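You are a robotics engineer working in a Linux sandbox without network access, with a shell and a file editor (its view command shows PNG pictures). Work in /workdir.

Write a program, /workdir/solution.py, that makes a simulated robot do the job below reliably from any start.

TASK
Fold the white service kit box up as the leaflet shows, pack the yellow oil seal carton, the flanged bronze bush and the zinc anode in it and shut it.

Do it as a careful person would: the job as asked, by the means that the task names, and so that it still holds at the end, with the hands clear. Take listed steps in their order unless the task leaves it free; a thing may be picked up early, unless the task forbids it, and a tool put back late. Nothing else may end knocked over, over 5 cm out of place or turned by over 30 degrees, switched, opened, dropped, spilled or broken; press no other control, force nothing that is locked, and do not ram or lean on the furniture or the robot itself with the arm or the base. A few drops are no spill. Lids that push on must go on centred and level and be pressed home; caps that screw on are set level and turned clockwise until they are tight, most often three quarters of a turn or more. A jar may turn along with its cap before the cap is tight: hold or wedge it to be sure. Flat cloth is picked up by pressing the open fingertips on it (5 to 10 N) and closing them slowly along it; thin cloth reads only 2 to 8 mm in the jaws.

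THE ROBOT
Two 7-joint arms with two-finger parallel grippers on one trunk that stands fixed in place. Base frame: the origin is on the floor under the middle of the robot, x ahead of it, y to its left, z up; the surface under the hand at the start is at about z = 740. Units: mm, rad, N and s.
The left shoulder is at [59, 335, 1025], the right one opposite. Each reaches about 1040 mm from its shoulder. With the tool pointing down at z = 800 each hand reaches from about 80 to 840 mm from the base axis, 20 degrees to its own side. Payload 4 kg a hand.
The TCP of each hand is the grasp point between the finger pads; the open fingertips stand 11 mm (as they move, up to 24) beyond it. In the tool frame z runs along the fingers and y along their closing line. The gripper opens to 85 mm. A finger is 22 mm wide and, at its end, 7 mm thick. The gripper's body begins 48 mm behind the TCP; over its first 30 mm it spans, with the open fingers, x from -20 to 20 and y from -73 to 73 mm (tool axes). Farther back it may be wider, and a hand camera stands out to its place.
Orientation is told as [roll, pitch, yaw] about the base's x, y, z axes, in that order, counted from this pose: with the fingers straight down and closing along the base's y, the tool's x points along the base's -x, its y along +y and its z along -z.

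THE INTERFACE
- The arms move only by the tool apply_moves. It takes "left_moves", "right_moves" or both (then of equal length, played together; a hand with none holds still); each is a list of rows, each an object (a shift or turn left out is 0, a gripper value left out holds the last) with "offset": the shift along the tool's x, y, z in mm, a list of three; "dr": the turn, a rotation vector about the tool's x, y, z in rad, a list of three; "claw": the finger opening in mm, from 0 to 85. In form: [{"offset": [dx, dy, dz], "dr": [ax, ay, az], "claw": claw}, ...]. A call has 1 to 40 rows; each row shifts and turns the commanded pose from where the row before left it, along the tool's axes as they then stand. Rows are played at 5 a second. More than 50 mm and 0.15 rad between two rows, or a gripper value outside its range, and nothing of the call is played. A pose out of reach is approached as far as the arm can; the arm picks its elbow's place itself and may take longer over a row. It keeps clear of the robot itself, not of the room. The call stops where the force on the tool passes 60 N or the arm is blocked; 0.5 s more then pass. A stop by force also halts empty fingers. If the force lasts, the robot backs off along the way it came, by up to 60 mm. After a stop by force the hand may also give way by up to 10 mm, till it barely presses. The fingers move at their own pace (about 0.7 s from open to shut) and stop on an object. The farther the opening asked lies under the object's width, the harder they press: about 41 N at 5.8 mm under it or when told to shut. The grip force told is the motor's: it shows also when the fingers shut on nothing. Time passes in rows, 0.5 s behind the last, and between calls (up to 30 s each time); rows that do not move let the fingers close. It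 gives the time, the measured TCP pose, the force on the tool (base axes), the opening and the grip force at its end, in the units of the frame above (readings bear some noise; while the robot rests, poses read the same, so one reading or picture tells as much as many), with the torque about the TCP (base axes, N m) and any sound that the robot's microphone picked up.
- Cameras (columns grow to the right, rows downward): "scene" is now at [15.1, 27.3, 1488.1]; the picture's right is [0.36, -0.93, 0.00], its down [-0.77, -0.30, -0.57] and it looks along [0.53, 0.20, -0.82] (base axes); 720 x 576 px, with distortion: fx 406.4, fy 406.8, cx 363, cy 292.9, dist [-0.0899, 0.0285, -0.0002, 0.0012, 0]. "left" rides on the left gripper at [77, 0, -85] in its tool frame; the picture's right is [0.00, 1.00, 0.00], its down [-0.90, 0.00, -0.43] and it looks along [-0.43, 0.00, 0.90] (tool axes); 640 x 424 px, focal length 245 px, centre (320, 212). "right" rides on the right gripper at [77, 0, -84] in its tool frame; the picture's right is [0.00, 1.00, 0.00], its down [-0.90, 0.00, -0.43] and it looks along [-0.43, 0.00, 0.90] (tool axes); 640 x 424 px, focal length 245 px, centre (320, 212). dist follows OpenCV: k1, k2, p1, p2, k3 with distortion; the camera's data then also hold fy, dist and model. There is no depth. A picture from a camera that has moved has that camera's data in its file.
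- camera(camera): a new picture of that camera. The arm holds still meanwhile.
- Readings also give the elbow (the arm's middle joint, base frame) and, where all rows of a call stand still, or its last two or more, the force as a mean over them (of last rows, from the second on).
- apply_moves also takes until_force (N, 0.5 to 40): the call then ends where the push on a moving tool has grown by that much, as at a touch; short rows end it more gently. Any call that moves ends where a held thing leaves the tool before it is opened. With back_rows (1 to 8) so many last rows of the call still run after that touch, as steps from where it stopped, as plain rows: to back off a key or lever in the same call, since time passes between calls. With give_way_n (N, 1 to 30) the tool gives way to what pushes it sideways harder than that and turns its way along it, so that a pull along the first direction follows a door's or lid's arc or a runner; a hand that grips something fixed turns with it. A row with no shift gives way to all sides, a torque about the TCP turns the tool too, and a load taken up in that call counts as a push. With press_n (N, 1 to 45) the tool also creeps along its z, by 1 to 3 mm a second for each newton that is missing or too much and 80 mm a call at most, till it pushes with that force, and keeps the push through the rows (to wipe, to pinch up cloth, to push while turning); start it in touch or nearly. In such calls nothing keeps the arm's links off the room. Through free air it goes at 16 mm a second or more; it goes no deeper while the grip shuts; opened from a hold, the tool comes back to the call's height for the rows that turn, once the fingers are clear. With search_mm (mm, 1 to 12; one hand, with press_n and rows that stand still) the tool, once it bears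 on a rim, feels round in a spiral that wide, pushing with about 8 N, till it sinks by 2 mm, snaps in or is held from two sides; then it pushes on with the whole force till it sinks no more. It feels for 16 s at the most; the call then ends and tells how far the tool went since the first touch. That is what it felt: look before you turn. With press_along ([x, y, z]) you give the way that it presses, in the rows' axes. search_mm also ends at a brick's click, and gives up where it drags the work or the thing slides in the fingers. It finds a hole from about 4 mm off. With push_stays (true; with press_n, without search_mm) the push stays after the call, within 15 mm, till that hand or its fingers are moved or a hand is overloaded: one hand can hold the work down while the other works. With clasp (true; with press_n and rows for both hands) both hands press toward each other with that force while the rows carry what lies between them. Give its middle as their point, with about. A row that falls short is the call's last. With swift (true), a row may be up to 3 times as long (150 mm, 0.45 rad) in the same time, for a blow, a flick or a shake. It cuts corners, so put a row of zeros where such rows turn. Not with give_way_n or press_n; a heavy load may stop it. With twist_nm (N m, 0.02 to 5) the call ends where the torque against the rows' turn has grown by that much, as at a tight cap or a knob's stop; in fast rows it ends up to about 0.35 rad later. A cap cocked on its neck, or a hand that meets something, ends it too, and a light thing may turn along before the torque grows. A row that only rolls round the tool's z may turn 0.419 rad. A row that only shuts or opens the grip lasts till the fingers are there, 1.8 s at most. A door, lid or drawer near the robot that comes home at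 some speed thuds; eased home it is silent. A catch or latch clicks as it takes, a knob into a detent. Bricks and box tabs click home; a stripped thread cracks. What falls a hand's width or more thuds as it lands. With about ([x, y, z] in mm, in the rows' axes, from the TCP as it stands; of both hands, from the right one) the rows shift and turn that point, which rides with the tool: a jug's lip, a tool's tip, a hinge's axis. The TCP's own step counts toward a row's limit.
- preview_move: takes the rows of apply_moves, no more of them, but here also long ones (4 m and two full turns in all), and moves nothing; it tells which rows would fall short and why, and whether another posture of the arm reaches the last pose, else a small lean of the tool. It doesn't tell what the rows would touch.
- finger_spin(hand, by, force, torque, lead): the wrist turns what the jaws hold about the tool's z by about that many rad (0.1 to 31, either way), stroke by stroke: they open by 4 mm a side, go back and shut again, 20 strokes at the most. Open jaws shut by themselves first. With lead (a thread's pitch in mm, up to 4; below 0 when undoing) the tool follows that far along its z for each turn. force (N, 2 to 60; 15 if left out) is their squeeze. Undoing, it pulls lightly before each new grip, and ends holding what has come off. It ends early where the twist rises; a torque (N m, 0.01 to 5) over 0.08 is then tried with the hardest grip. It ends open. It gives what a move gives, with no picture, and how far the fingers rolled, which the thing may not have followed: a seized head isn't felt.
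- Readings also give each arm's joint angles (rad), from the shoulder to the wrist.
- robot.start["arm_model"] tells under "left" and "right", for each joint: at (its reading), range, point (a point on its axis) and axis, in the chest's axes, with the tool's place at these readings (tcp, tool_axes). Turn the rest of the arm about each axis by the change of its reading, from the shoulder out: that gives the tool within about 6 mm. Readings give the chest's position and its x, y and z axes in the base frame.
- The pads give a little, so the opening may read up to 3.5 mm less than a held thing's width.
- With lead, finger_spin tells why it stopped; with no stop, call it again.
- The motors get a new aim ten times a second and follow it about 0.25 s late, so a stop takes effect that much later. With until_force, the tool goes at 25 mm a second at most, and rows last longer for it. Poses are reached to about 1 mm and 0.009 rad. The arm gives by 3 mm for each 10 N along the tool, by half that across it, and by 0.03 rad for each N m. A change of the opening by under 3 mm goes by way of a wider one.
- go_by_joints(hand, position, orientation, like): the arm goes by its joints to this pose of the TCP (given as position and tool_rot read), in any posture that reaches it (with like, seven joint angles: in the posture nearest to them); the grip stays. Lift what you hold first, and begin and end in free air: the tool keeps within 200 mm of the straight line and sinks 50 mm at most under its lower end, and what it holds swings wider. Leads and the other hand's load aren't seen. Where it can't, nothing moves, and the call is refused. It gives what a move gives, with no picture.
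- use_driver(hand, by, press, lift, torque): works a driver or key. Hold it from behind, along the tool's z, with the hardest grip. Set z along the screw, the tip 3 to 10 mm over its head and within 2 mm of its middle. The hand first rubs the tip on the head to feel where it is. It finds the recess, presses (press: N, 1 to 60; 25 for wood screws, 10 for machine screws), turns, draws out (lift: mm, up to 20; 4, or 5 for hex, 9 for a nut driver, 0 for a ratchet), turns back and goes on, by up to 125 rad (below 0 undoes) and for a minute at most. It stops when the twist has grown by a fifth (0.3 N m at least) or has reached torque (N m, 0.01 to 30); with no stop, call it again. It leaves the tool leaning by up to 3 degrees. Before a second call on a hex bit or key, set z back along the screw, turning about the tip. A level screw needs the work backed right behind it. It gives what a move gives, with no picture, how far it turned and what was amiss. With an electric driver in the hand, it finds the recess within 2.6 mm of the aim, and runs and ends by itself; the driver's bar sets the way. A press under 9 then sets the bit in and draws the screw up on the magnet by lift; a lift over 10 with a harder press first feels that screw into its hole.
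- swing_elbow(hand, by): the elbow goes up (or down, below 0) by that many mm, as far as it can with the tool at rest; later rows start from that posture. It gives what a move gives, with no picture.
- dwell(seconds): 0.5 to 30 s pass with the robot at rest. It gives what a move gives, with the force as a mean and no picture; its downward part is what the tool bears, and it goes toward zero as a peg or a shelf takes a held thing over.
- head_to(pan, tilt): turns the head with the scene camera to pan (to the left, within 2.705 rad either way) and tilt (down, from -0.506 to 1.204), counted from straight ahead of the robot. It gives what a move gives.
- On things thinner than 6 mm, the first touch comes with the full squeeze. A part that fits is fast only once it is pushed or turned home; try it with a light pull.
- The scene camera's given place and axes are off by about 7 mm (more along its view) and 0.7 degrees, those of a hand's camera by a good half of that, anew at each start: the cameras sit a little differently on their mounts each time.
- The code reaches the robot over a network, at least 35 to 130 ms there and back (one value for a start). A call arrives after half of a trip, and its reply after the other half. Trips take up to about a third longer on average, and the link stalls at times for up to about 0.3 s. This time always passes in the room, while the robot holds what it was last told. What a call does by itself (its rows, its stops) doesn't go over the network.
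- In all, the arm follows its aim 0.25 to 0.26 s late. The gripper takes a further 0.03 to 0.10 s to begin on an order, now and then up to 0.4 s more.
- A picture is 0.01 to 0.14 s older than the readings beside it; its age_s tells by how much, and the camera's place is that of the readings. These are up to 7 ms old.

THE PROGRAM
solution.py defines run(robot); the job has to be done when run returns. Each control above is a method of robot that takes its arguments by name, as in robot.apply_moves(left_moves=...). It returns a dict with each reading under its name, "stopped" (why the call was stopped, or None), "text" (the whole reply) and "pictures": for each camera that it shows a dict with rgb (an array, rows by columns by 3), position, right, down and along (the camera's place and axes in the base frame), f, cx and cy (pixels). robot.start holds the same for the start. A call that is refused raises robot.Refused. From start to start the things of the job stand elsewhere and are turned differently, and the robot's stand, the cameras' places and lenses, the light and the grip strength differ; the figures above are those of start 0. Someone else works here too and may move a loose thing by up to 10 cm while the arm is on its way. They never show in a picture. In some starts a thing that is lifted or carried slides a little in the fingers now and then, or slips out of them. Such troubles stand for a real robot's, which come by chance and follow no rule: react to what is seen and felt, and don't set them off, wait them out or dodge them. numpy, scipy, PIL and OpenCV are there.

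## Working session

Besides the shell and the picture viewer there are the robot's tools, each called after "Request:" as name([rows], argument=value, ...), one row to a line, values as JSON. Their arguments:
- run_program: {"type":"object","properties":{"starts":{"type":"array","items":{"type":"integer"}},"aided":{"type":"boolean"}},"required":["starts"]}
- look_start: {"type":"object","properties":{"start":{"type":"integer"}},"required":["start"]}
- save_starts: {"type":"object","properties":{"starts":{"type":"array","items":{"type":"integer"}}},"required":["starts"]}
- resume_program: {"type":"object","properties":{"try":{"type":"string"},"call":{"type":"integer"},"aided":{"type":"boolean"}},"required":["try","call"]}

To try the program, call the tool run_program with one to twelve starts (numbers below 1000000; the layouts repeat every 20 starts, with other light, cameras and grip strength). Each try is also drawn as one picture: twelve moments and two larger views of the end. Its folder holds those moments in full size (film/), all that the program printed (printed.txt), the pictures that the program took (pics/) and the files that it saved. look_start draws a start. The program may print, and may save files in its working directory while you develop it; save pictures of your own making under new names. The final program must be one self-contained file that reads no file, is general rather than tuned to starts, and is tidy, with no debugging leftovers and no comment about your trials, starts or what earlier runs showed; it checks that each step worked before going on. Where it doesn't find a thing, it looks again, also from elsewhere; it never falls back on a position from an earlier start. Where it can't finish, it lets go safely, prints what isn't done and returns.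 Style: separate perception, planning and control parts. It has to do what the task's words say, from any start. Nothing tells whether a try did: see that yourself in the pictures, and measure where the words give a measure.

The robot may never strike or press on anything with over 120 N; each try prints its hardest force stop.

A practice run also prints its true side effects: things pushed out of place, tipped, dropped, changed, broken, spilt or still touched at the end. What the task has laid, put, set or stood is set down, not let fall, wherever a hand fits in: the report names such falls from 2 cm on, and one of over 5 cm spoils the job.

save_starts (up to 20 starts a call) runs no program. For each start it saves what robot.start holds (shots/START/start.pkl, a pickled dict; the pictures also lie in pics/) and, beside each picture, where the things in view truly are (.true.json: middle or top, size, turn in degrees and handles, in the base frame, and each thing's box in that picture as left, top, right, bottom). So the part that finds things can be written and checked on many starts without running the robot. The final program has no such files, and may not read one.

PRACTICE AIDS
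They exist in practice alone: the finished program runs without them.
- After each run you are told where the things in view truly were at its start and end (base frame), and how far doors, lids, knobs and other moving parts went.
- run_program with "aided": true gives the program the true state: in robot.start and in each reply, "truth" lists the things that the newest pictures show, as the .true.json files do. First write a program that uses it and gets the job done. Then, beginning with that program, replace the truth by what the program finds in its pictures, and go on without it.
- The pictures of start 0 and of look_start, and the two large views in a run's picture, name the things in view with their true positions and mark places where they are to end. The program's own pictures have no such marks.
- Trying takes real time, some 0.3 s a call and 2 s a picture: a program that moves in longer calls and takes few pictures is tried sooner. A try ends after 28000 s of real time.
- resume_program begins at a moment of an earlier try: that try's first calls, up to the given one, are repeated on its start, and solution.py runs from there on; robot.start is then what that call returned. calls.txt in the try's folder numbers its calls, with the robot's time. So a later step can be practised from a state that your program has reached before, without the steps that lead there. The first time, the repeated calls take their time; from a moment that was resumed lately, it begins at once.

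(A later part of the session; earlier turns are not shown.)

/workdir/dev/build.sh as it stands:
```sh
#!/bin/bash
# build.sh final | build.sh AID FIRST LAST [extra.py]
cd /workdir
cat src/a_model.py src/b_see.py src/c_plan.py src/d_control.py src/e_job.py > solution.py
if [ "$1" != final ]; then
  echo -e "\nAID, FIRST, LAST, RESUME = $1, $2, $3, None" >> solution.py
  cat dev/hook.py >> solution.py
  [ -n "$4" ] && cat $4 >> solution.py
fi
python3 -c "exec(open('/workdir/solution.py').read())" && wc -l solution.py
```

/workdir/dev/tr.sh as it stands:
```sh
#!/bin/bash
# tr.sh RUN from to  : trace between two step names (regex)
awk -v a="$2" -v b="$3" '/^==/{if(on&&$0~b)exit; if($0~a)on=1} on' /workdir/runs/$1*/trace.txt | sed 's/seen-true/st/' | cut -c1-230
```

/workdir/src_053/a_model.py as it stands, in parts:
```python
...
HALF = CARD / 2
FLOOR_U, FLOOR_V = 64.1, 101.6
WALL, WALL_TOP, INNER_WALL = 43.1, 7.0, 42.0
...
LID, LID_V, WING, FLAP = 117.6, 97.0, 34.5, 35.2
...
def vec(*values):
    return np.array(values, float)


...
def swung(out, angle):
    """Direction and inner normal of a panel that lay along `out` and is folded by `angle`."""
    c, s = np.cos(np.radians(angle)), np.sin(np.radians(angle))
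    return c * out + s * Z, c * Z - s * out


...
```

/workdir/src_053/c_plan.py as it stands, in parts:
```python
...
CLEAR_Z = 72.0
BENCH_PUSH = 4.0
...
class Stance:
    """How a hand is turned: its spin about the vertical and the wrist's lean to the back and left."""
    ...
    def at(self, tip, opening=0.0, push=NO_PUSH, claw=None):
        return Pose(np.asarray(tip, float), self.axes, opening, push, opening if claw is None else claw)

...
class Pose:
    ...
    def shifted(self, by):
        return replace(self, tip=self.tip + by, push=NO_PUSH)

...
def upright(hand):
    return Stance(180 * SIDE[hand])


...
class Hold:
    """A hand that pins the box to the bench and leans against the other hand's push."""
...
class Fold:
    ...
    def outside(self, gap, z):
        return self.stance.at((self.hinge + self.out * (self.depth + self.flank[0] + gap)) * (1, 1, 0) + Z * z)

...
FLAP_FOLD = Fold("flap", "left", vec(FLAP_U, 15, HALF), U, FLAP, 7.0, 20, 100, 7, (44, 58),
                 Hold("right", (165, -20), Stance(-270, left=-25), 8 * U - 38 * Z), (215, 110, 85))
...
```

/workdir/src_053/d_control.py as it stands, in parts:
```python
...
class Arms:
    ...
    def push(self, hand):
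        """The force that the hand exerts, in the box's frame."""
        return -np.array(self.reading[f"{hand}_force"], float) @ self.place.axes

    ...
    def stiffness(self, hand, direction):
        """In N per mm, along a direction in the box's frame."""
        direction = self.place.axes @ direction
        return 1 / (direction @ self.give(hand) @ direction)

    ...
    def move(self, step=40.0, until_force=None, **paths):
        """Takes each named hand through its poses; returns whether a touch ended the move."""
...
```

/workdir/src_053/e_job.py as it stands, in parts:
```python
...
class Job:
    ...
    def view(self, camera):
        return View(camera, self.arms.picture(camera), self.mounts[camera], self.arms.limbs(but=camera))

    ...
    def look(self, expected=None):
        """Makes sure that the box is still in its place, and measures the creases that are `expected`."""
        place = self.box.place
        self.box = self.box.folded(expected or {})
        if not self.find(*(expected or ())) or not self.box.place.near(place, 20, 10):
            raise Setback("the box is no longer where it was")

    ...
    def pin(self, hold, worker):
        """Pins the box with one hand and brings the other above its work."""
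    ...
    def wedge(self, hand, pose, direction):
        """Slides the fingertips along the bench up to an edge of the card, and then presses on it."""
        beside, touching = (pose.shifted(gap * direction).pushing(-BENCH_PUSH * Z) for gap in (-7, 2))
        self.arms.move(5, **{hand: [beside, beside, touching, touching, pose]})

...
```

View /workdir/runs/053_start24/film.png

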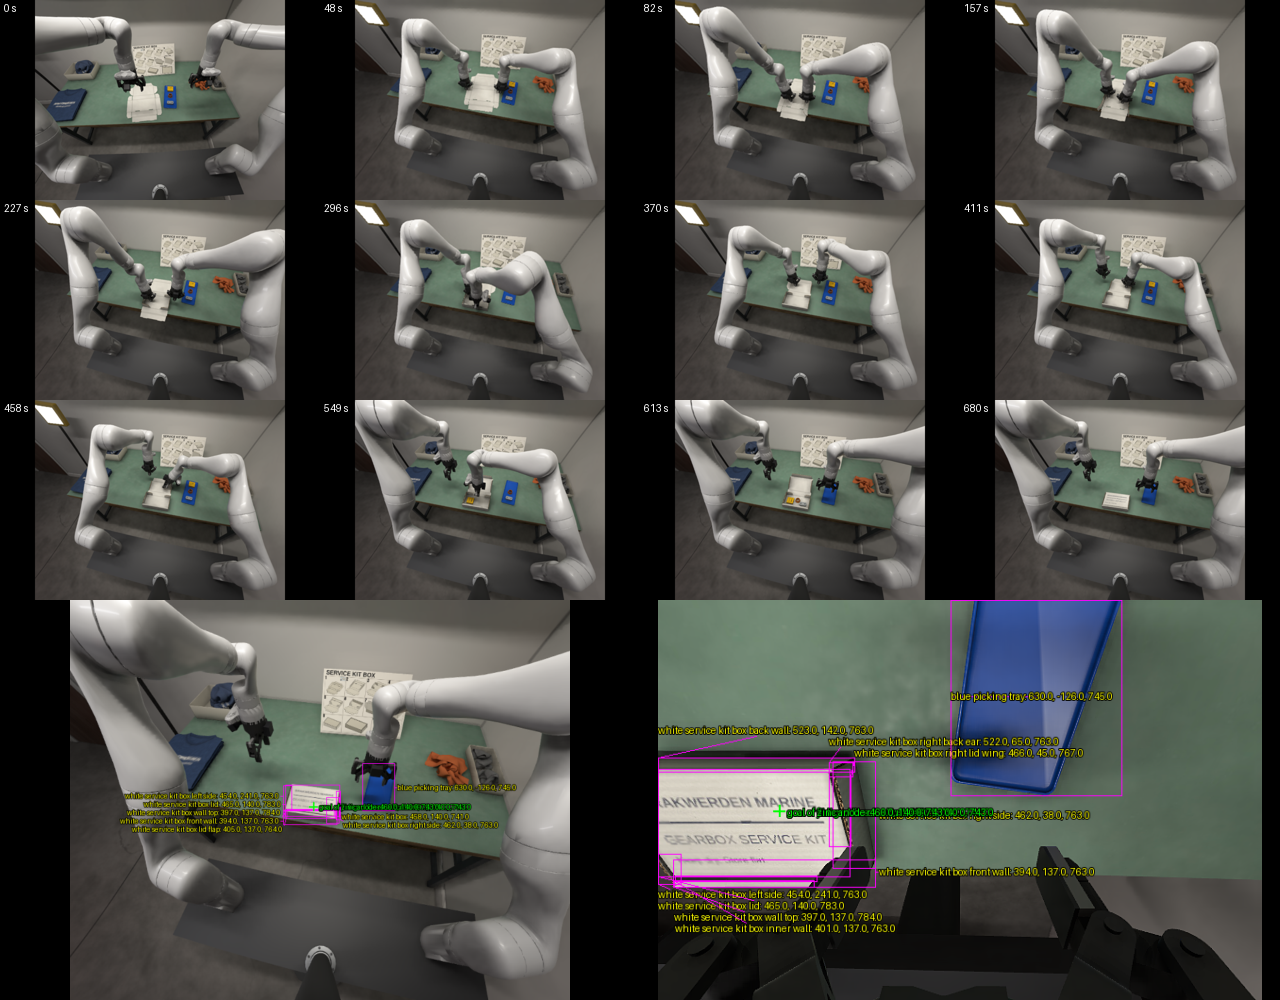

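```bash
cd /workdir; sed -n 296,335p runs/053_start24/calls.txt | cut -c1-200; for r in 0 9 14; do echo; dev/tr.sh 052_start$r "roll the front" "left wing" | tail -42 | head -22 | cut -c1-170; done
```

```text
296 546.9 s apply_moves
297 549.0 s apply_moves
298 549.1 s camera
299 549.3 s camera
300 549.5 s camera
301 553.1 s apply_moves
302 559.3 s go_by_joints
303 562.7 s go_by_joints
304 565.7 s apply_moves
305 565.8 s camera
306 566.0 s camera
307 566.2 s camera
308 568.0 s apply_moves
309 574.0 s apply_moves
310 574.1 s camera
311 575.5 s apply_moves
312 577.1 s apply_moves
313 577.9 s apply_moves
314 581.1 s apply_moves
315 581.2 s camera
316 581.4 s camera
317 581.6 s camera
318 583.5 s apply_moves
319 585.8 s apply_moves
320 587.6 s apply_moves
321 588.9 s apply_moves
322 589.0 s camera
323 590.0 s apply_moves
324 592.4 s apply_moves
325 592.5 s camera
326 594.0 s apply_moves
327 595.6 s apply_moves
328 596.9 s apply_moves
329 599.5 s apply_moves
330 599.6 s camera
331 599.8 s camera
332 600.0 s camera
333 601.9 s apply_moves
334 604.3 s apply_moves
335 606.9 s apply_moves

154 300s roll_front:1629 |r [-47 -21 28] e[0 1 8] P[2 3 -14] w41 RS=90 RFE=92 FW=91 WT=99 IW=19
155 302s roll_front:1632 |r [-53 -20 12] e[1 1 3] P[2 0 -6] w25 IW=55
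156 306s squeeze_front:1638 |r [-62 -21 5] e[-1 -1 -4] P[2 2 8] w9 WT=71 IW=109 tilt1
157 308s squeeze_front:1643 |r [-62 -21 4] e[2 4 12] P[3 3 -16] w9 
158 311s squeeze_front:1645 |r [-60 -21 8] e[0 -1 -1] P[0 -1 0] w31 WT=77 IW=102
159 312s squeeze_front:1646 |r [-60 -130 73] e[0 0 1] P[-1 0 0] w0 
   st 152 [ 0.4  0.4 -0.2]  FW=85/90 WT=106/77 IW=54/102 BADANGLE
163 324s pin:1442 |r [-61 -20 70] e[-1 0 -2] P[0 0 2] w0 
164 326s press_tabs_home:1658 |r [-59 -20 45] e[5 5 19] P[0 1 -27] w0 heard: click, click WT=92 IW=87
165 326s press_tabs_home:1658 |r [-59 -20 45] e[5 7 23] P[-1 0 -33] w0 
166 328s press_tabs_home:1660 |r [-59 -20 60] e[0 -1 0] P[0 1 0] w0 
167 329s press_tabs_home:1660 |r [-58 -20 72] e[0 0 0] P[0 0 0] w0 
168 330s lock_front:1677 |r [-60 -128 72] e[0 2 0] P[0 -1 0] w0 
   st 169 [ 0.   0.3 -0.2]  FW=85/89 WT=106/93 IW=54/86 BADANGLE
172 341s let_go:1459 |l [29 34 18] e[0 -1 -1] P[0 0 1] w0 
173 342s let_go:1459 |l [29 36 72] e[0 0 0] P[0 0 0] w0 
174 346s slide:1509 |l [-20 121 72] e[0 0 0] P[0 -1 0] w0 |r [-20 -121 72] e[0 0 0] P[1 0 1] w0 
   st 370 [-0.3  0.3 -0.2]   
178 348s slide:1512 |l [-20 121 44] e[0 -1 0] P[-1 1 1] w0 |r [-20 -122 44] e[0 -1 0] P[0 1 -1] w0 
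179 350s slide:1513 |l [-20 122 27] e[0 1 -1] P[0 0 0] w0 |r [-20 -122 28] e[0 0 0] P[-1 0 0] w0 
180 352s slide:1518 |l [-20 114 28] e[0 3 0] P[0 -8 0] w0 |r [-20 -114 28] e[0 -4 -1] P[1 8 -2] w0 box(410,182,-2)
181 354s slide:1519 |l [-97 66 28] e[-2 4 0] P[1 -6 1] w0 |r [-53 -159 28] e[1 -4 -1] P[-1 5 0] w0 box(354,141,10)

153 296s roll_front:1629 |r [-47 -21 27] e[0 0 7] P[4 2 -14] w42 RS=90 RFE=92 FW=91 WT=99 IW=20 box(406,182,-1)
154 298s roll_front:1632 |r [-55 -20 13] e[0 0 5] P[2 0 -8] w23 IW=56
155 302s squeeze_front:1638 |r [-63 -22 5] e[-2 -2 -4] P[2 2 9] w10 RFE=90 WT=71 IW=109
156 304s squeeze_front:1643 |r [-63 -22 4] e[1 3 13] P[2 4 -17] w10 
157 306s squeeze_front:1645 |r [-61 -21 8] e[0 -1 -1] P[0 0 0] w30 WT=77 IW=102
158 308s squeeze_front:1646 |r [-60 -131 72] e[0 -1 0] P[0 0 0] w0 
   st 164 [-0.9 -0.3  0.6]  FW=83/90 WT=106/78 IW=54/101 BADANGLE
162 319s pin:1442 |r [-61 -19 72] e[0 1 0] P[0 1 0] w0 
163 321s press_tabs_home:1658 |r [-60 -21 45] e[4 5 20] P[0 1 -28] w0 heard: click, click WT=89 IW=90
164 322s press_tabs_home:1658 |r [-60 -21 45] e[4 6 22] P[0 1 -32] w0 
165 324s press_tabs_home:1660 |r [-60 -21 59] e[0 0 -1] P[0 0 0] w0 
166 325s press_tabs_home:1660 |r [-60 -21 71] e[0 0 -1] P[0 0 0] w0 
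167 326s lock_front:1677 |r [-60 -130 71] e[0 0 -1] P[0 -1 0] w0 
   st 172 [-0.6 -0.2  0.4]  FW=82/89 WT=106/90 IW=54/89 BADANGLE
171 339s let_go:1459 |l [28 35 20] e[0 0 0] P[0 -1 0] w0 
172 340s let_go:1459 |l [28 35 73] e[0 0 1] P[0 0 1] w0 
173 344s slide:1509 |l [-20 122 71] e[0 0 -1] P[0 0 0] w0 |r [-20 -121 72] e[0 0 0] P[0 0 0] w0 
   st 270 [-1.1  1.1  0.6]   
177 346s slide:1512 |l [-19 121 43] e[1 -1 -1] P[0 1 0] w0 |r [-20 -121 44] e[0 0 0] P[0 0 0] w0 
178 348s slide:1513 |l [-20 121 29] e[0 0 1] P[0 -1 0] w0 |r [-21 -122 27] e[-1 0 -1] P[-1 1 0] w0 
179 349s slide:1518 |l [-20 114 28] e[0 3 0] P[0 -5 -1] w0 |r [-19 -115 28] e[1 -4 -1] P[0 7 -2] w0 
180 352s slide:1519 |l [-95 60 28] e[-2 4 0] P[2 -7 -1] w0 |r [-30 -159 28] e[2 -4 -1] P[-1 7 -1] w0 box(361,141,14)

166 328s roll_front:1629 |r [-46 -23 27] e[2 -2 7] P[0 1 -11] w44 FW=91 WT=99 IW=18
167 330s roll_front:1632 |r [-52 -22 12] e[2 -1 3] P[2 1 -7] w25 IW=54
168 334s squeeze_front:1638 |r [-62 -22 5] e[-2 -2 -4] P[3 2 8] w10 WT=72 IW=108 box(487,112,-2)
169 336s squeeze_front:1643 |r [-62 -22 4] e[2 3 12] P[3 0 -17] w10 heard: click, click WT=80 IW=100
170 338s squeeze_front:1645 |r [-60 -22 8] e[0 -2 -1] P[0 1 0] w30 
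171 341s squeeze_front:1646 |r [-58 -131 73] e[2 -1 1] P[0 0 2] w0 
   st 221 [-0.9 -0.2 -0.4]  FW=92/89 WT=102/80 IW=88/98 BADANGLE
175 352s pin:1442 |r [-59 -21 70] e[1 -1 -2] P[0 0 0] w0 
176 354s press_tabs_home:1658 |r [-61 -21 45] e[3 3 19] P[1 1 -27] w0 WT=86 IW=93
177 355s press_tabs_home:1658 |r [-62 -21 45] e[4 5 23] P[-1 -1 -33] w0 WT=89 IW=90
178 357s press_tabs_home:1660 |r [-62 -21 61] e[0 0 1] P[0 0 0] w0 
179 358s press_tabs_home:1660 |r [-62 -21 72] e[0 0 0] P[0 0 -1] w0 
180 359s lock_front:1677 |r [-62 -128 73] e[-2 2 1] P[-1 0 0] w0 
   st 176 [-1.  -0.6 -0.4]  FW=86/89 WT=94/90 IW=70/89 BADANGLE
184 370s let_go:1459 |l [29 38 21] e[1 2 1] P[0 0 0] w0 
185 371s let_go:1459 |l [29 35 72] e[1 -1 0] P[1 1 0] w0 
186 374s slide:1509 |l [-21 122 72] e[-1 1 0] P[0 0 0] w0 |r [-19 -122 71] e[1 0 -1] P[-1 0 0] w0 
   st 249 [-0.9  0.6 -0.3]   
190 377s slide:1512 |l [-20 123 44] e[0 1 0] P[0 0 0] w0 |r [-20 -122 43] e[0 -1 -1] P[0 0 1] w0 
191 378s slide:1513 |l [-20 122 29] e[0 0 1] P[0 0 0] w0 |r [-20 -122 29] e[0 0 1] P[-1 0 -2] w0 
192 380s slide:1518 |l [-21 114 29] e[-1 4 1] P[0 -8 -1] w0 |r [-20 -114 29] e[0 -5 -1] P[0 8 -3] w0 
193 382s slide:1519 |l [-56 139 29] e[0 4 1] P[0 -7 0] w0 |r [-47 -89 29] e[2 -5 0] P[0 9 0] w0 box(456,140,0)
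```

```bash
cd /workdir; awk '$1>=181 && $1<=300 || /^==/' runs/052_start0/trace.txt | sed -n '6,140p' | cut -c1-165; dev/tr.sh 052_start0 "shut the" "xxx" | cut -c1-165
```

```text
== roll the front wall over and lock it
181 354s slide:1519 |l [-97 66 28] e[-2 4 0] P[1 -6 1] w0 |r [-53 -159 28] e[1 -4 -1] P[-1 5 0] w0 box(354,141,10)
182 355s slide:1520 |l [-97 69 28] e[1 0 0] P[1 -1 1] w0 |r [-52 -162 28] e[0 1 0] P[1 0 0] w0 
183 356s slide:1521 |l [-97 68 72] e[0 -1 0] P[1 -2 0] w0 |r [-51 -163 72] e[0 0 0] P[0 0 0] w0 
== fold in the right wing
187 360s travel:1437 |l [172 44 73] e[0 -1 1] P[-1 0 1] w0 |r [176 -147 71] e[0 1 -1] P[1 0 0] w0 
191 362s bear_down:1449 |l [171 45 12] e[-1 0 0] P[0 0 0] w0 
192 364s bear_down:1451 |l [172 46 2] e[6 -1 16] P[0 -1 -29] w0 
193 365s bear_down:1451 |l [172 46 2] e[8 0 20] P[-2 -4 -34] w0 
197 368s lift_edge:1546 |r [178 -147 13] e[1 0 1] P[0 0 -1] w0 
198 370s wedge:1541 |r [176 -137 0] e[2 -12 1] P[0 14 -4] w0 
199 375s lift_edge:1550 |r [175 -105 30] e[0 -2 -1] P[-1 4 -1] w0 RW=90
200 377s lift_edge:1551 |r [176 -150 71] e[-1 0 -1] P[0 0 0] w0 RW=44
204 382s fold:1565 |r [178 -145 14] e[1 1 -1] P[0 0 0] w0 
205 387s fold:1566 |r [177 -79 8] e[2 1 4] P[-1 -1 -4] w0 RW=165
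206 393s fold:1567 |l [172 46 2] e[8 0 20] P[0 -3 -34] w0 |r [177 -79 8] e[1 1 3] P[-2 0 -4] w0 
207 396s fold:1568 |r [177 -150 72] e[0 0 0] P[-1 0 0] w0 RW=98
== fold in the left wing
211 399s let_go:1459 |l [173 46 18] e[1 0 0] P[0 0 0] w0 
212 400s let_go:1459 |l [172 45 72] e[0 0 0] P[0 0 0] w0 
213 402s travel:1437 |l [177 148 71] e[0 1 -1] P[0 0 0] w0 |r [173 -46 72] e[1 -1 0] P[0 2 0] w0 
217 405s bear_down:1449 |r [172 -45 12] e[0 -1 0] P[1 -1 -1] w0 
218 406s bear_down:1451 |r [171 -45 2] e[7 5 25] P[2 1 -31] w0 
219 407s bear_down:1451 |r [171 -45 2] e[10 2 29] P[0 5 -37] w0 
223 410s lift_edge:1546 |l [177 146 13] e[1 0 1] P[1 0 -1] w0 
224 412s wedge:1541 |l [175 136 0] e[-1 9 1] P[1 -14 -4] w0 
225 416s lift_edge:1550 |l [175 105 33] e[-1 2 1] P[0 -4 -1] w0 LW=87
226 418s lift_edge:1551 |l [176 150 73] e[-1 0 1] P[1 -1 -1] w0 LW=42
230 422s fold:1565 |l [177 146 14] e[0 0 0] P[0 0 1] w0 
231 427s fold:1566 |l [177 80 9] e[1 -1 3] P[-1 1 -5] w0 LW=161
232 434s fold:1567 |l [176 80 9] e[1 0 2] P[-1 1 -5] w0 |r [171 -45 2] e[10 2 29] P[0 4 -36] w0 
233 436s fold:1568 |l [176 151 72] e[-1 1 0] P[0 -1 0] w0 LW=96
== fold in the flap
237 441s let_go:1459 |r [172 -44 18] e[1 1 0] P[0 -2 0] w0 
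238 442s let_go:1459 |r [171 -45 73] e[0 0 1] P[1 1 1] w0 
239 446s travel:1437 |l [281 15 72] e[0 0 0] P[0 -1 -1] w0 |r [165 -20 73] e[0 0 0] P[0 0 0] w0 
243 448s bear_down:1449 |r [165 -20 16] e[0 0 1] P[0 0 0] w0 
244 450s bear_down:1451 |r [165 -20 6] e[7 5 27] P[4 2 -36] w0 
245 451s bear_down:1451 |r [165 -20 7] e[4 8 28] P[6 -1 -38] w0 
249 454s lift_edge:1546 |l [280 14 13] e[0 -1 1] P[0 0 0] w0 
250 456s wedge:1541 |l [271 16 0] e[13 2 8] P[-18 0 -5] w0 
251 461s lift_edge:1550 |l [237 16 36] e[4 1 5] P[-4 -2 -7] w0 flap=88 box(353,139,10)
252 464s lift_edge:1551 |l [216 111 85] e[1 1 0] P[1 1 0] w0 flap=42
256 470s fold:1565 |l [274 15 14] e[0 0 0] P[-1 1 0] w0 
257 475s fold:1566 |l [230 14 26] e[2 0 1] P[-4 1 2] w0 flap=103
258 482s fold:1567 |l [230 14 26] e[2 0 1] P[-4 0 0] w0 |r [164 -20 7] e[4 8 29] P[7 0 -38] w0 
259 484s fold:1568 |l [214 109 87] e[-1 -1 2] P[0 -1 0] w0 flap=60
== raise the lid
263 488s let_go:1459 |r [165 -21 20] e[0 -1 -2] P[0 0 0] w0 
264 489s let_go:1459 |r [165 -20 72] e[0 0 0] P[0 0 0] w0 
265 498s travel:1436 |l [41 214 129] e[1 -1 -1] P[-1 0 0] w0 |r [40 -215 129] e[0 0 -1] P[-1 -1 0] w0 
266 501s travel:1437 |l [231 21 75] e[-1 1 1] P[1 0 -1] w45 |r [-21 -25 71] e[-1 0 0] P[0 0 -1] w0 
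270 504s bear_down:1449 |r [-20 -25 14] e[0 0 -1] P[1 -1 0] w0 
271 506s bear_down:1451 |r [-21 -26 4] e[2 3 12] P[0 0 -19] w0 
272 506s bear_down:1451 |r [-21 -26 4] e[2 4 15] P[2 2 -24] w0 
276 511s raise_lid:1689 |l [224 21 16] e[-1 1 2] P[-1 0 -2] w3 flap=90
277 517s raise_lid:1690 |l [84 21 172] e[-1 1 0] P[0 -3 5] w3 lid=8 BW=73 flap=43
278 522s raise_lid:1691 |l [84 20 172] e[-1 0 0] P[0 -2 5] w3 |r [-21 -26 4] e[3 4 15] P[0 1 -24] w0 box(355,139,10)
279 524s raise_lid:1692 |l [175 19 127] e[1 -1 0] P[-3 -1 -1] w3 lid=3 BW=42 flap=62
280 526s raise_lid:1693 |l [160 20 176] e[0 0 0] P[-1 0 0] w45 lid=1 BW=36
281 527s let_go:1459 |r [-21 -26 21] e[0 0 1] P[0 -1 -1] w0 
282 529s let_go:1459 |r [-20 -26 71] e[0 0 -1] P[0 1 1] w0 
283 534s raise_lid:1695 |l [80 200 190] e[0 0 0] P[0 0 0] w85 |r [49 -205 141] e[-1 0 1] P[1 -1 0] w85 
== pack the oil seal carton
287 545s hover_over:1712 |r [127 -248 90] e[1 0 0] P[0 0 -1] w74 
289 551s pack:1731 |r [123 -246 39] e[0 0 0] P[0 0 -1] w74 
290 552s pack:1732 |r [122 -247 15] e[-1 -1 0] P[0 0 -1] w74 
291 554s pack:1734 |r [122 -246 10] e[0 0 0] P[-1 0 1] w53 
292 558s pack:1737 |r [0 54 71] e[-2 0 -1] P[0 0 1] w53 carton@[347 191 814]
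296 562s pack:1740 |r [1 54 35] e[-1 0 1] P[0 0 0] w53 carton@[347 192 778]
297 564s set_down:1465 |r [2 54 9] e[1 0 6] P[0 1 -1] w53 stopped in row 8 (right hand): the force on the tool changed by as much as was asked; the commanded pose no
298 566s set_down:1469 |r [2 54 88] e[0 0 0] P[0 0 0] w63 
299 567s look_inside:1749 |r [0 -20 130] e[0 -1 0] P[-1 0 0] w85 
== pack the bronze bush
== pack the zinc anode
== check the contents
== shut the box
== shut the box
331 606s shut:1800 |l [80 200 190] e[0 0 0] P[1 1 0] w85 |r [50 -206 140] e[0 -1 0] P[-1 1 0] w85 
   st 569 [-0.1  1.1 -0.3]  BW=37/36 lid=-2/1 flap=60/60 
335 618s bring_lid_over:1768 |l [170 15 214] e[-1 0 -1] P[1 0 1] w70 
336 623s bring_lid_over:1771 |r [-60 -70 72] e[1 0 0] P[-1 0 0] w0 
337 624s bring_lid_over:1772 |l [170 15 65] e[0 0 1] P[-1 0 0] w70 |r [-61 -69 58] e[0 0 0] P[1 0 0] w0 
338 625s bring_lid_over:1773 |r [-61 -70 46] e[1 2 5] P[1 -2 -9] w0 
339 626s bring_lid_over:1773 |r [-61 -70 46] e[3 3 10] P[1 0 -18] w0 
340 632s bring_lid_over:1774 |l [-30 15 129] e[0 0 0] P[-3 0 0] w70 lid=34 BW=91 RBE=90
341 633s bring_lid_over:1775 |r [-62 -71 60] e[0 -1 0] P[1 1 0] w0 box(353,139,10)
342 639s bring_lid_over:1775 |r [95 -164 110] e[0 1 0] P[0 0 0] w0 box(351,140,11) carton@[343 192 752]
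343 641s bring_lid_over:1779 |l [-64 15 88] e[0 0 0] P[-2 1 -1] w70 lid=63
   st 397 [ 0.4 -1.1  0.1]   
347 645s tuck_flap:1786 |r [94 12 23] e[-1 2 1] P[-1 0 -1] w0 
348 646s tuck_flap:1787 |r [78 9 22] e[0 -1 0] P[0 1 0] w0 
349 647s tuck_flap:1788 |l [-51 15 89] e[1 0 0] P[0 0 -2] w46 
350 651s tuck_flap:1790 |l [-31 15 55] e[0 0 0] P[0 0 -3] w48 |r [77 9 22] e[-1 -1 0] P[0 0 -1] w0 lid=78 flap=98
351 653s tuck_flap:1791 |l [-33 16 47] e[1 1 12] P[-1 1 0] w46 stopped in row 6 (left hand): the held thing left the tool; the commanded pose is now the measured one
352 654s tuck_flap:1791 |l [-35 14 45] e[0 -1 9] P[0 1 -2] w46 |r [78 9 23] e[0 -1 0] P[0 0 -1] w0 stopped in row 4 (left hand): the force on the tool changed by as 
353 661s tuck_flap:1794 |l [-36 14 45] e[-1 1 0] P[0 0 0] w46 |r [78 9 22] e[0 0 0] P[0 0 -2] w0 
354 662s tuck_flap:1795 |l [-37 15 85] e[-1 1 0] P[-1 0 0] w46 |r [103 10 23] e[0 0 1] P[0 -1 0] w0 
355 663s tuck_flap:1796 |r [108 11 99] e[0 1 -1] P[-1 0 2] w0 
356 666s shut:1804 |l [80 199 189] e[0 -1 -1] P[0 0 0] w85 |r [50 -205 139] e[0 0 -1] P[0 0 1] w85 
357 672s shut:1805 |l [80 199 190] e[0 0 0] P[0 -1 0] w85 |r [50 -205 139] e[0 0 0] P[0 0 0] w85 
   st 594 [0.3 1.4 0.3]  BW=87/87 lid=93/94 
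!! The box is folded, packed and shut.
```

```bash
cd /workdir; python3 dev/mkres.py 052_start0 186; cat > dev/x5.py <<'E'
TRIES = 1
BACK_HINGE = vec(FLOOR_U, 0, HALF)
def lid_edge(chord, extra=0.0):
    along, normal = swung(U, chord)
    slack = np.interp(chord, [0, 6, 30, 88], [0, 5, 9, 13])
    tip = BACK_HINGE + 15 * V + (WALL + LID + FLAP - slack) * along - HALF * normal + (11 - extra) * U
    lift = np.interp(chord, [0, 1, 3], [-BENCH_PUSH, 0.5, 1])
    return upright("left").at(tip, push=lift * normal - np.interp(chord, [0, 6, 30], [14, 9, 4]) * along)

def raise_lid(self):
    arms = self.arms
    self.pin(Hold("right", (-20, -25), Stance(-15, -15, -20), 3 * U - 30 * Z), FLAP_FOLD.outside(10, CLEAR_Z))
    arms.move(left=[FLAP_FOLD.outside(10, CLEAR_Z), FLAP_FOLD.outside(9, 12)])
    self.wedge("left", lid_edge(0), -U)
    missing = 14 + arms.push("left") @ U
    extra = np.clip(missing / arms.stiffness("left", U), -3, 4)
    for cs in ((0, 1, 2, 3, 4, 6), (8, 10, 13), (16, 20, 25, 30), (35, 40, 45), (50, 55, 60), (65, 70, 75), (80, 85, 88)):
        arms.move(10, left=[lid_edge(c, extra) for c in cs])
        self.view("scene")
    arms.move(15, left=[lid_edge(c) for c in (70, 55, 40, 30)] + [lid_edge(30).shifted(25 * U + 30 * Z)])
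    self.look({"back wall": 15, "lid": 3, "flap": 3})
Job.raise_lid = raise_lid
Job.withdraw = lambda self: None
E
cat dev/res.py dev/x5.py > /tmp/x.py; dev/build.sh False 9 10 /tmp/x.py
```

```text
186 camera ['seat:1533', 'slide:1523']
2000 solution.py
```

Request:
resume_program(try="052_start0", call=186, aided=true)

```text
start 0: the program ran to its end; ended at 365 s after 5 calls; force stops 1, the hardest at 65 N; side effects: none; picture: runs/054_start0/film.png
truly, at the start (base frame, mm): white service kit box middle [347.0, 183.0, 741.0], turned -71.0 degrees; yellow oil seal carton middle [518.0, -83.0, 753.0], turned -93.0 degrees; white service kit box inside top [349.0, 184.0, 743.0], turned -71.0 degrees; flanged bronze bush middle [436.0, -79.0, 755.0], turned -93.0 degrees; zinc anode middle [356.0, -75.0, 753.0], turned -93.0 degrees; blue picking tray middle [436.0, -79.0, 745.0], turned -93.0 degrees; orange towel middle [580.0, -341.0, 761.0]; white service kit box lid middle [505.0, 237.0, 741.0], turned to -0.0 degrees (shut 90.0, open 0.0); white service kit box back wall middle [428.0, 211.0, 741.0], turned to -0.0 degrees (shut 90.0, open 0.0); white service kit box lid flap middle [577.0, 261.0, 741.0], turned to 0.0 degrees (shut 90.0, open 0.0); white service kit box left lid wing middle [471.0, 344.0, 741.0], turned to 0.0 degrees (shut 90.0, open 0.0); white service kit box right lid wing middle [544.0, 131.0, 741.0], turned to 0.0 degrees (shut 90.0, open 0.0); white service kit box left back ear middle [388.0, 327.0, 741.0], turned to 0.0 degrees (shut 90.0, open 0.0); white service kit box right back ear middle [467.0, 94.0, 741.0], turned to 0.0 degrees (shut 90.0, open 0.0); white service kit box left side middle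 [308.0, 300.0, 741.0], turned to 0.0 degrees (shut 90.0, open 0.0); white service kit box right side middle [387.0, 67.0, 741.0], turned to 0.0 degrees (shut 90.0, open 0.0)
truly, at the end (base frame, mm): white service kit box middle [413.0, 190.0, 742.0], turned -92.0 degrees; yellow oil seal carton middle [518.0, -83.0, 753.0], turned -93.0 degrees; white service kit box inside top [414.0, 190.0, 743.0], turned -92.0 degrees; flanged bronze bush middle [436.0, -79.0, 755.0], turned -93.0 degrees; zinc anode middle [356.0, -75.0, 753.0], turned -93.0 degrees; white service kit box right front ear middle [345.0, 116.0, 764.0], turned to 81.0 degrees (shut 90.0, open 0.0); white service kit box lid flap middle [655.0, 181.0, 741.0], turned to -0.0 degrees (shut 90.0, open 0.0); white service kit box right side middle [409.0, 87.0, 763.0], turned to 86.8 degrees (shut 90.0, open 0.0); white service kit box inner wall middle [307.0, 194.0, 787.0], turned to 15.0 degrees (shut 90.0, open 0.0); white service kit box lid middle [579.0, 184.0, 742.0], turned to 0.1 degrees (shut 90.0, open 0.0); white service kit box wall top middle [309.0, 194.0, 763.0], turned to 48.8 degrees (shut 90.0, open 0.0); white service kit box front wall middle [329.0, 193.0, 751.0], turned to 24.6 degrees (shut 90.0, open 0.0); white service kit box left lid wing middle [586.0, 297.0, 742.0], turned to 0.2 degrees (shut 90.0, open 0.0); white service kit box right back ear middle [472.0, 109.0, 764.0], turned to 87.8 degrees (shut 90.0, open 0.0); white service kit box back wall middle [498.0, 187.0, 742.0], turned to -0.1 degrees (shut 90.0, open 0.0); white service kit box right lid wing middle [578.0, 71.0, 742.0], turned to 0.0 degrees (shut 90.0, open 0.0)
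truly, parts that move: white service kit box lid turns from 90 (shut) to 0 (open) degrees: -0 at the start, -0.1 to 0.1 on the way, 0.1 at the end; white service kit box back wall turns from 90 (shut) to 0 (open) degrees: -0 at the start, -0.1 to 4.7 on the way, -0.1 at the end; white service kit box lid flap turns from 90 (shut) to 0 (open) degrees: 0 at the start, 0 to 0 on the way, -0 at the end; white service kit box left lid wing turns from 90 (shut) to 0 (open) degrees: 0 at the start, 0 to 0.2 on the way, 0.2 at the end; white service kit box right lid wing turns from 90 (shut) to 0 (open) degrees: 0 at the start, 0 to 0 on the way, 0 at the end; white service kit box left back ear turns from 90 (shut) to 0 (open) degrees: 0 at the start, -58.5 to 156.3 on the way, 87.3 at the end; white service kit box right back ear turns from 90 (shut) to 0 (open) degrees: 0 at the start, -40.2 to 157 on the way, 87.8 at the end; white service kit box left side turns from 90 (shut) to 0 (open) degrees: 0 at the start, 0 to 154.6 on the way, 88.7 at the end
Try 1 to raise the lid: the box is no longer where it was.
Not done: raise the lid.
5 calls BW=-0 lid=0 flap=-0
```

```bash
cd /workdir; cat $(ls -d runs/* | tail -1)/trace.txt | cut -c1-200
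```

```text
== raise the lid
1 362s travel:1436 |l [40 214 131] e[0 -1 1] P[0 1 1] w0 |r [41 -214 130] e[1 1 0] P[0 0 -1] w0 RFE=81 IW=15 LFE=89 RS=87 WT=49 FW=25 LS=89 RBE=88 LBE=87 box(413,190,-2)
2 364s travel:1437 |l [280 15 72] e[-1 0 0] P[1 1 0] w0 |r [-21 -24 71] e[0 1 -1] P[0 0 0] w0 
   st 26 [-30.  -26.8   3.6] BADPLACE  
!! Try 1 to raise the lid: the box is no longer where it was.
!! Not done: raise the lid.
```

```bash
cd /workdir; for r in 9 14 3 7 10; do echo $r; grep -A1 "^== fold in the right wing" runs/052_start$r/trace.txt | tail -1 | cut -c1-60;  grep "box(" runs/052_start$r/trace.txt | sed 's/.*\(box([^)]*)\).*/\1/' | tail -3 | tr '\n' ' '; done; python3 dev/mkres.py 052_start14 196; cat dev/res.py dev/x5.py > /tmp/x.py; dev/build.sh False 9 10 /tmp/x.py; awk '$1>=192 && $1<=202' runs/052_start14/trace.txt | cut -c1-120; sed -n '/ 186 /q;p' runs/054_start0/calls.txt | tail -3
```

```text
9
186 357s travel:1437 |l [173 44 72] e[1 -1 0] P[-1 0 1] w0 |
box(362,139,14) box(360,140,15) box(357,139,15) 14
199 388s travel:1437 |l [172 45 75] e[0 0 3] P[1 0 0] w0 |r 
box(452,140,-1) box(451,138,0) box(449,139,1) 3
171 333s let_go:1459 |l [28 35 20] e[0 0 0] P[0 0 0] w0 
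box(422,138,0) box(419,139,2) box(416,139,2) 7
195 367s travel:1437 |l [172 43 72] e[0 -2 0] P[0 0 0] w0 |r
box(340,99,1) box(337,100,2) box(334,101,2) 10
186 361s travel:1437 |l [173 44 73] e[1 -1 1] P[0 0 -1] w0 |
box(406,210,0) box(404,211,1) box(402,211,1) 196 camera ['seat:1533', 'slide:1523']
2000 solution.py
192 380s slide:1518 |l [-21 114 29] e[-1 4 1] P[0 -8 -1] w0 |r [-20 -114 29] e[0 -5 -1] P[0 8 -3] w0 
193 382s slide:1519 |l [-56 139 29] e[0 4 1] P[0 -7 0] w0 |r [-47 -89 29] e[2 -5 0] P[0 9 0] w0 box(456,140,0)
194 383s slide:1520 |l [-57 143 29] e[0 -1 1] P[0 0 1] w0 |r [-46 -93 28] e[1 0 0] P[0 0 0] w0 
195 384s slide:1521 |l [-57 145 72] e[0 1 0] P[0 0 0] w0 |r [-47 -93 70] e[0 0 -2] P[0 0 -1] w0 
199 388s travel:1437 |l [172 45 75] e[0 0 3] P[1 0 0] w0 |r [178 -146 73] e[1 1 1] P[-1 0 0] w0 
189 364.2 s camera
190 364.7 s camera
191 364.9 s camera
```

```bash
cd /workdir; python3 dev/mkres.py 052_start14 198; cat dev/res.py dev/x5.py > /tmp/x.py; dev/build.sh False 9 10 /tmp/x.py
```

```text
198 camera ['seat:1533', 'slide:1523']
2000 solution.py
```

Request:
resume_program(try="052_start14", call=198, aided=true)

```text
start 14: the program ran to its end; ended at 389 s after 9 calls; force stops 0; side effects: kit box inner is still touched; picture: runs/055_start14/film.png
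truly, at the start (base frame, mm): white service kit box middle [596.0, 137.0, 741.0], turned -25.0 degrees; yellow oil seal carton middle [607.0, -185.0, 753.0], turned 105.0 degrees; white service kit box inside top [597.0, 139.0, 743.0], turned -25.0 degrees; flanged bronze bush middle [686.0, -163.0, 755.0], turned 105.0 degrees; zinc anode middle [763.0, -142.0, 753.0], turned 105.0 degrees; white service kit box left side middle [485.0, 190.0, 741.0], turned to 0.0 degrees (shut 90.0, open 0.0); white service kit box left back ear middle [521.0, 267.0, 741.0], turned to 0.0 degrees (shut 90.0, open 0.0); white service kit box left front ear middle [447.0, 110.0, 741.0], turned to -0.0 degrees (shut 90.0, open 0.0); white service kit box back wall middle [633.0, 215.0, 741.0], turned to -0.0 degrees (shut 90.0, open 0.0); white service kit box front wall middle [559.0, 59.0, 741.0], turned to -0.0 degrees (shut 90.0, open 0.0); white service kit box wall top middle [549.0, 37.0, 741.0], turned to -0.0 degrees (shut 90.0, open 0.0); white service kit box left lid wing middle [566.0, 338.0, 741.0], turned to 0.0 degrees (shut 90.0, open 0.0); white service kit box inner wall middle [538.0, 15.0, 741.0], turned to 0.0 degrees (shut 90.0, open 0.0); blue picking tray middle [686.0, -163.0, 745.0], turned 105.0 degrees; white service kit box lid middle [667.0, 287.0, 741.0], turned to -0.0 degrees (shut 90.0, open 0.0); white service kit box right side middle [707.0, 84.0, 741.0], turned to 0.0 degrees (shut 90.0, open 0.0)
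truly, at the end (base frame, mm): white service kit box middle [456.0, 156.0, 741.0], turned -97.0 degrees; yellow oil seal carton middle [607.0, -185.0, 753.0], turned 105.0 degrees; white service kit box inner wall middle [389.0, 164.0, 784.0], turned to 76.7 degrees (shut 90.0, open 0.0); white service kit box front wall middle [379.0, 165.0, 759.0], turned to 54.2 degrees (shut 90.0, open 0.0); white service kit box wall top middle [368.0, 167.0, 780.0], turned to 47.6 degrees (shut 90.0, open 0.0); white service kit box right side middle [443.0, 56.0, 763.0], turned to 91.5 degrees (shut 90.0, open 0.0); white service kit box right back ear middle [506.0, 73.0, 762.0], turned to 90.1 degrees (shut 90.0, open 0.0); white service kit box lid flap middle [696.0, 126.0, 742.0], turned to 0.0 degrees (shut 90.0, open 0.0); white service kit box left front ear middle [423.0, 241.0, 762.0], turned to 130.5 degrees (shut 90.0, open 0.0); white service kit box back wall middle [541.0, 145.0, 742.0], turned to 0.0 degrees (shut 90.0, open 0.0); white service kit box left side middle [468.0, 256.0, 763.0], turned to 91.5 degrees (shut 90.0, open 0.0); white service kit box left back ear middle [525.0, 224.0, 762.0], turned to 89.6 degrees (shut 90.0, open 0.0); white service kit box lid middle [621.0, 136.0, 742.0], turned to -0.0 degrees (shut 90.0, open 0.0); white service kit box left lid wing middle [637.0, 247.0, 742.0], turned to 0.0 degrees (shut 90.0, open 0.0); white service kit box right lid wing middle [610.0, 23.0, 742.0], turned to 0.0 degrees (shut 90.0, open 0.0); leaflet middle [1014.0, 92.0, 873.0], turned -91.0 degrees
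truly, parts that move: white service kit box left side turns from 90 (shut) to 0 (open) degrees: 0 at the start, 0 to 153.8 on the way, 91.5 at the end; white service kit box left back ear turns from 90 (shut) to 0 (open) degrees: 0 at the start, -56 to 159.7 on the way, 89.6 at the end; white service kit box left front ear turns from 90 (shut) to 0 (open) degrees: -0 at the start, -56 to 159.6 on the way, 130.5 at the end; white service kit box back wall turns from 90 (shut) to 0 (open) degrees: -0 at the start, -0 to 4.4 on the way, 0 at the end; white service kit box front wall turns from 90 (shut) to 0 (open) degrees: -0 at the start, -0 to 90.6 on the way, 54.2 at the end; white service kit box wall top turns from 90 (shut) to 0 (open) degrees: -0 at the start, -0.6 to 98.6 on the way, 47.6 at the end; white service kit box left lid wing turns from 90 (shut) to 0 (open) degrees: 0 at the start, 0 to 0 on the way, 0 at the end; white service kit box inner wall turns from 90 (shut) to 0 (open) degrees: 0 at the start, -0.2 to 102.7 on the way, 76.7 at the end
Try 1 to raise the lid: something is under the hand that holds the box.
Not done: raise the lid.
9 calls BW=0 lid=-0 flap=0
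```

```bash
cd /workdir; cat $(ls -d runs/* | tail -1)/trace.txt | cut -c1-200
```

```text
== raise the lid
1 379s travel:1436 |l [39 214 129] e[-1 -1 -1] P[0 0 0] w0 |r [39 -215 133] e[-1 0 3] P[0 0 1] w0 RS=90 RFE=88 LFE=88 LS=90 RBE=90 IW=54 WT=54 LBE=90 FW=46 box(476,143,-7)
2 382s travel:1437 |l [282 15 72] e[1 0 0] P[0 0 1] w0 |r [-19 -27 76] e[1 -2 5] P[0 0 1] w0 
   st 120 [-16.8   3.5  -0.1] BADPLACE  
6 386s bear_down:1449 |r [-19 -23 18] e[1 2 3] P[-1 1 -9] w0 IW=65 WT=60 box(471,145,-8)
7 387s bear_down:1451 |r [0 -33 18] e[22 -1 30] P[12 -9 -51] w0 RFE=128 IW=78 WT=46 FW=54 box(483,133,-9)
8 388s bear_down:1451 |r [-30 -15 16] e[1 3 13] P[0 3 -28] w0 RS=92 RFE=130 box(456,156,-7)
9 389s bear_down:1451 |r [-29 -15 17] e[-2 7 15] P[1 -1 -30] w0 LS=92
!! Try 1 to raise the lid: something is under the hand that holds the box.
!! Not done: raise the lid.
```

```bash
cd /workdir; paste <(head -198 runs/052_start14/calls.txt) <(head -198 runs/055_start14/calls.txt) | awk '{d=$2-$6; if (d-p>0.35 || d-p<-0.35) print $0, d; p=d}' | cut -c1-120 | tail -50; awk '$1>=140 && $1<=170' runs/052_start14/trace.txt | cut -c1-170; ls runs/055_start14/pics | tail -5
```

```text
21 50.2 s apply_moves	21 49.0 s apply_moves 1.2
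25 58.3 s apply_moves	25 56.5 s apply_moves 1.8
51 90.7 s apply_moves	51 88.1 s apply_moves 2.6
55 96.2 s apply_moves	55 92.8 s apply_moves 3.4
64 124.2 s apply_moves	64 119.9 s apply_moves 4.3
74 132.8 s apply_moves	74 127.9 s apply_moves 4.9
77 141.9 s apply_moves	77 136.2 s apply_moves 5.7
92 182.5 s apply_moves	92 177.5 s apply_moves 5
96 194.6 s apply_moves	96 190.1 s apply_moves 4.5
104 211.4 s apply_moves	104 206.2 s apply_moves 5.2
117 232.8 s apply_moves	117 226.8 s apply_moves 6
118 235.2 s apply_moves	118 228.3 s apply_moves 6.9
122 247.9 s apply_moves	122 240.3 s apply_moves 7.6
130 266.2 s apply_moves	130 257.5 s apply_moves 8.7
131 270.0 s apply_moves	131 260.5 s apply_moves 9.5
167 330.4 s apply_moves	167 321.2 s apply_moves 9.2
171 340.9 s apply_moves	171 330.8 s apply_moves 10.1
175 352.2 s apply_moves	175 341.4 s apply_moves 10.8
178 357.0 s apply_moves	178 345.5 s apply_moves 11.5
190 376.6 s apply_moves	190 365.5 s apply_moves 11.1
141 278s lift_front:1597 |r [-141 -116 10] e[-1 0 0] P[-1 -1 0] w0 
142 281s wedge:1541 |r [-139 -108 -2] e[2 -7 -2] P[0 10 0] w0 box(489,110,-1)
143 284s lift_front:1601 |r [-117 -106 55] e[0 -7 -3] P[0 9 3] w0 FW=46 WT=4 IW=2
144 285s lift_front:1603 |r [-117 -122 74] e[2 0 2] P[-1 0 0] w0 FW=17 WT=1
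145 286s let_go:1459 |l [-18 32 19] e[0 1 -1] P[1 1 0] w0 
146 287s let_go:1459 |l [-18 30 25] e[1 -1 0] P[1 0 0] w0 
147 288s lift_front:1605 |l [27 33 23] e[0 -2 -2] P[0 0 0] w0 
151 293s bear_down:1449 |l [29 34 14] e[1 0 0] P[0 0 0] w0 
152 294s bear_down:1451 |l [27 35 5] e[4 -2 15] P[1 -1 -25] w0 
153 295s bear_down:1451 |l [27 35 5] e[9 -2 21] P[-2 2 -34] w0 
157 299s pin:1442 |r [-126 -17 99] e[1 3 -1] P[1 0 0] w70 
158 300s curl_front:1616 |r [-128 -22 13] e[-1 -2 0] P[0 0 1] w70 
159 306s curl_front:1617 |r [-101 -20 25] e[1 2 5] P[0 -3 -5] w4 FW=31 WT=75 IW=8
160 310s curl_front:1618 |l [27 35 5] e[8 -2 21] P[-2 -1 -35] w0 |r [-101 -20 25] e[1 2 5] P[1 -2 -5] w4 
161 313s curl_front:1619 |r [-81 -27 98] e[2 0 1] P[0 0 1] w40 FW=29 WT=42 IW=1
165 321s roll_front:1628 |r [-162 -18 35] e[-1 2 0] P[1 0 0] w46 
166 328s roll_front:1629 |r [-46 -23 27] e[2 -2 7] P[0 1 -11] w44 FW=91 WT=99 IW=18
167 330s roll_front:1632 |r [-52 -22 12] e[2 -1 3] P[2 1 -7] w25 IW=54
168 334s squeeze_front:1638 |r [-62 -22 5] e[-2 -2 -4] P[3 2 8] w10 WT=72 IW=108 box(487,112,-2)
169 336s squeeze_front:1643 |r [-62 -22 4] e[2 3 12] P[3 0 -17] w10 heard: click, click WT=80 IW=100
170 338s squeeze_front:1645 |r [-60 -22 8] e[0 -2 -1] P[0 1 0] w30 
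236_scene.png
237_left.json
237_left.png
238_right.json
238_right.png
```

```bash
cd /workdir; ls runs/055_start14/pics | grep png | tr '\n' ' ' | cut -c1-2500; echo; ls runs/052_start14/pics | grep png | tr '\n' ' ' | cut -c1-2500; ls runs/055_start14/film
```

```text
232_right.png 236_scene.png 237_left.png 238_right.png 

000_left.png 000_right.png 000_scene.png 006_scene.png 009_left.png 010_right.png 013_left.png 015_right.png 018_scene.png 019_left.png 020_right.png 028_scene.png 029_left.png 030_right.png 033_scene.png 034_left.png 035_right.png 044_scene.png 045_left.png 046_right.png 048_scene.png 049_left.png 050_right.png 054_scene.png 055_left.png 056_right.png 063_scene.png 064_left.png 065_right.png 072_scene.png 073_left.png 074_right.png 079_scene.png 080_left.png 081_right.png 085_scene.png 086_left.png 087_right.png 093_scene.png 094_left.png 095_right.png 102_scene.png 103_left.png 104_right.png 120_scene.png 121_left.png 122_right.png 127_scene.png 128_left.png 129_right.png 133_scene.png 134_left.png 135_right.png 149_scene.png 150_left.png 151_right.png 156_scene.png 157_left.png 158_right.png 162_scene.png 163_left.png 164_right.png 172_scene.png 173_left.png 174_right.png 178_scene.png 179_left.png 180_right.png 187_scene.png 188_left.png 189_right.png 198_scene.png 199_left.png 200_right.png 208_scene.png 209_left.png 210_right.png 214_scene.png 215_left.png 216_right.png 223_scene.png 224_left.png 225_right.png 227_scene.png 228_left.png 229_right.png 233_scene.png 234_left.png 235_right.png 240_scene.png 241_left.png 242_right.png 247_scene.png 248_left.png 249_right.png 253_scene.png 254_left.png 255_right.png 259_scene.png 260_left.png 261_right.png 266_scene.png 267_left.png 268_right.png 273_scene.png 274_left.png 275_right.png 279_scene.png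 280_left.png 281_right.png 285_scene.png 286_left.png 287_right.png 292_scene.png 293_left.png 294_right.png 299_scene.png 300_left.png 301_right.png 306_scene.png 307_left.png 308_right.png 312_scene.png 313_left.png 314_right.png 323_scene.png 324_left.png 325_right.png 327_right.png 332_scene.png 333_left.png 334_right.png 339_right.png 341_right.png 346_scene.png 347_left.png 348_right.png 353_right.png 355_right.png 360_scene.png 361_left.png 362_right.png 367_right.png 369_right.png 371_scene.png 372_left.png 373_right.png 384_scene.png 385_left.png 386_right.png 398_scene.png 399_left.png 400_right.png 
00_0s.png
01_23s.png
02_56s.png
03_75s.png
04_93s.png
05_124s.png
06_164s.png
07_205s.png
08_244s.png
09_286s.png
10_362s.png
11_389s.png
```

```bash
cd /workdir; python3 dev/mkres.py 052_start14 164 FRONT_ROLL_HOLD; cat > dev/x6.py <<'E'
TRIES = 2
Job.curl_front = lambda self: self.look({"front wall": 32, "wall top": 44})
Job.withdraw = lambda self: None
E
cat dev/res.py dev/x6.py > /tmp/x.py; dev/build.sh False 5 6 /tmp/x.py
```

```text
164 camera ['lock_front:1673', 'curl_front:1621']
1980 solution.py
```

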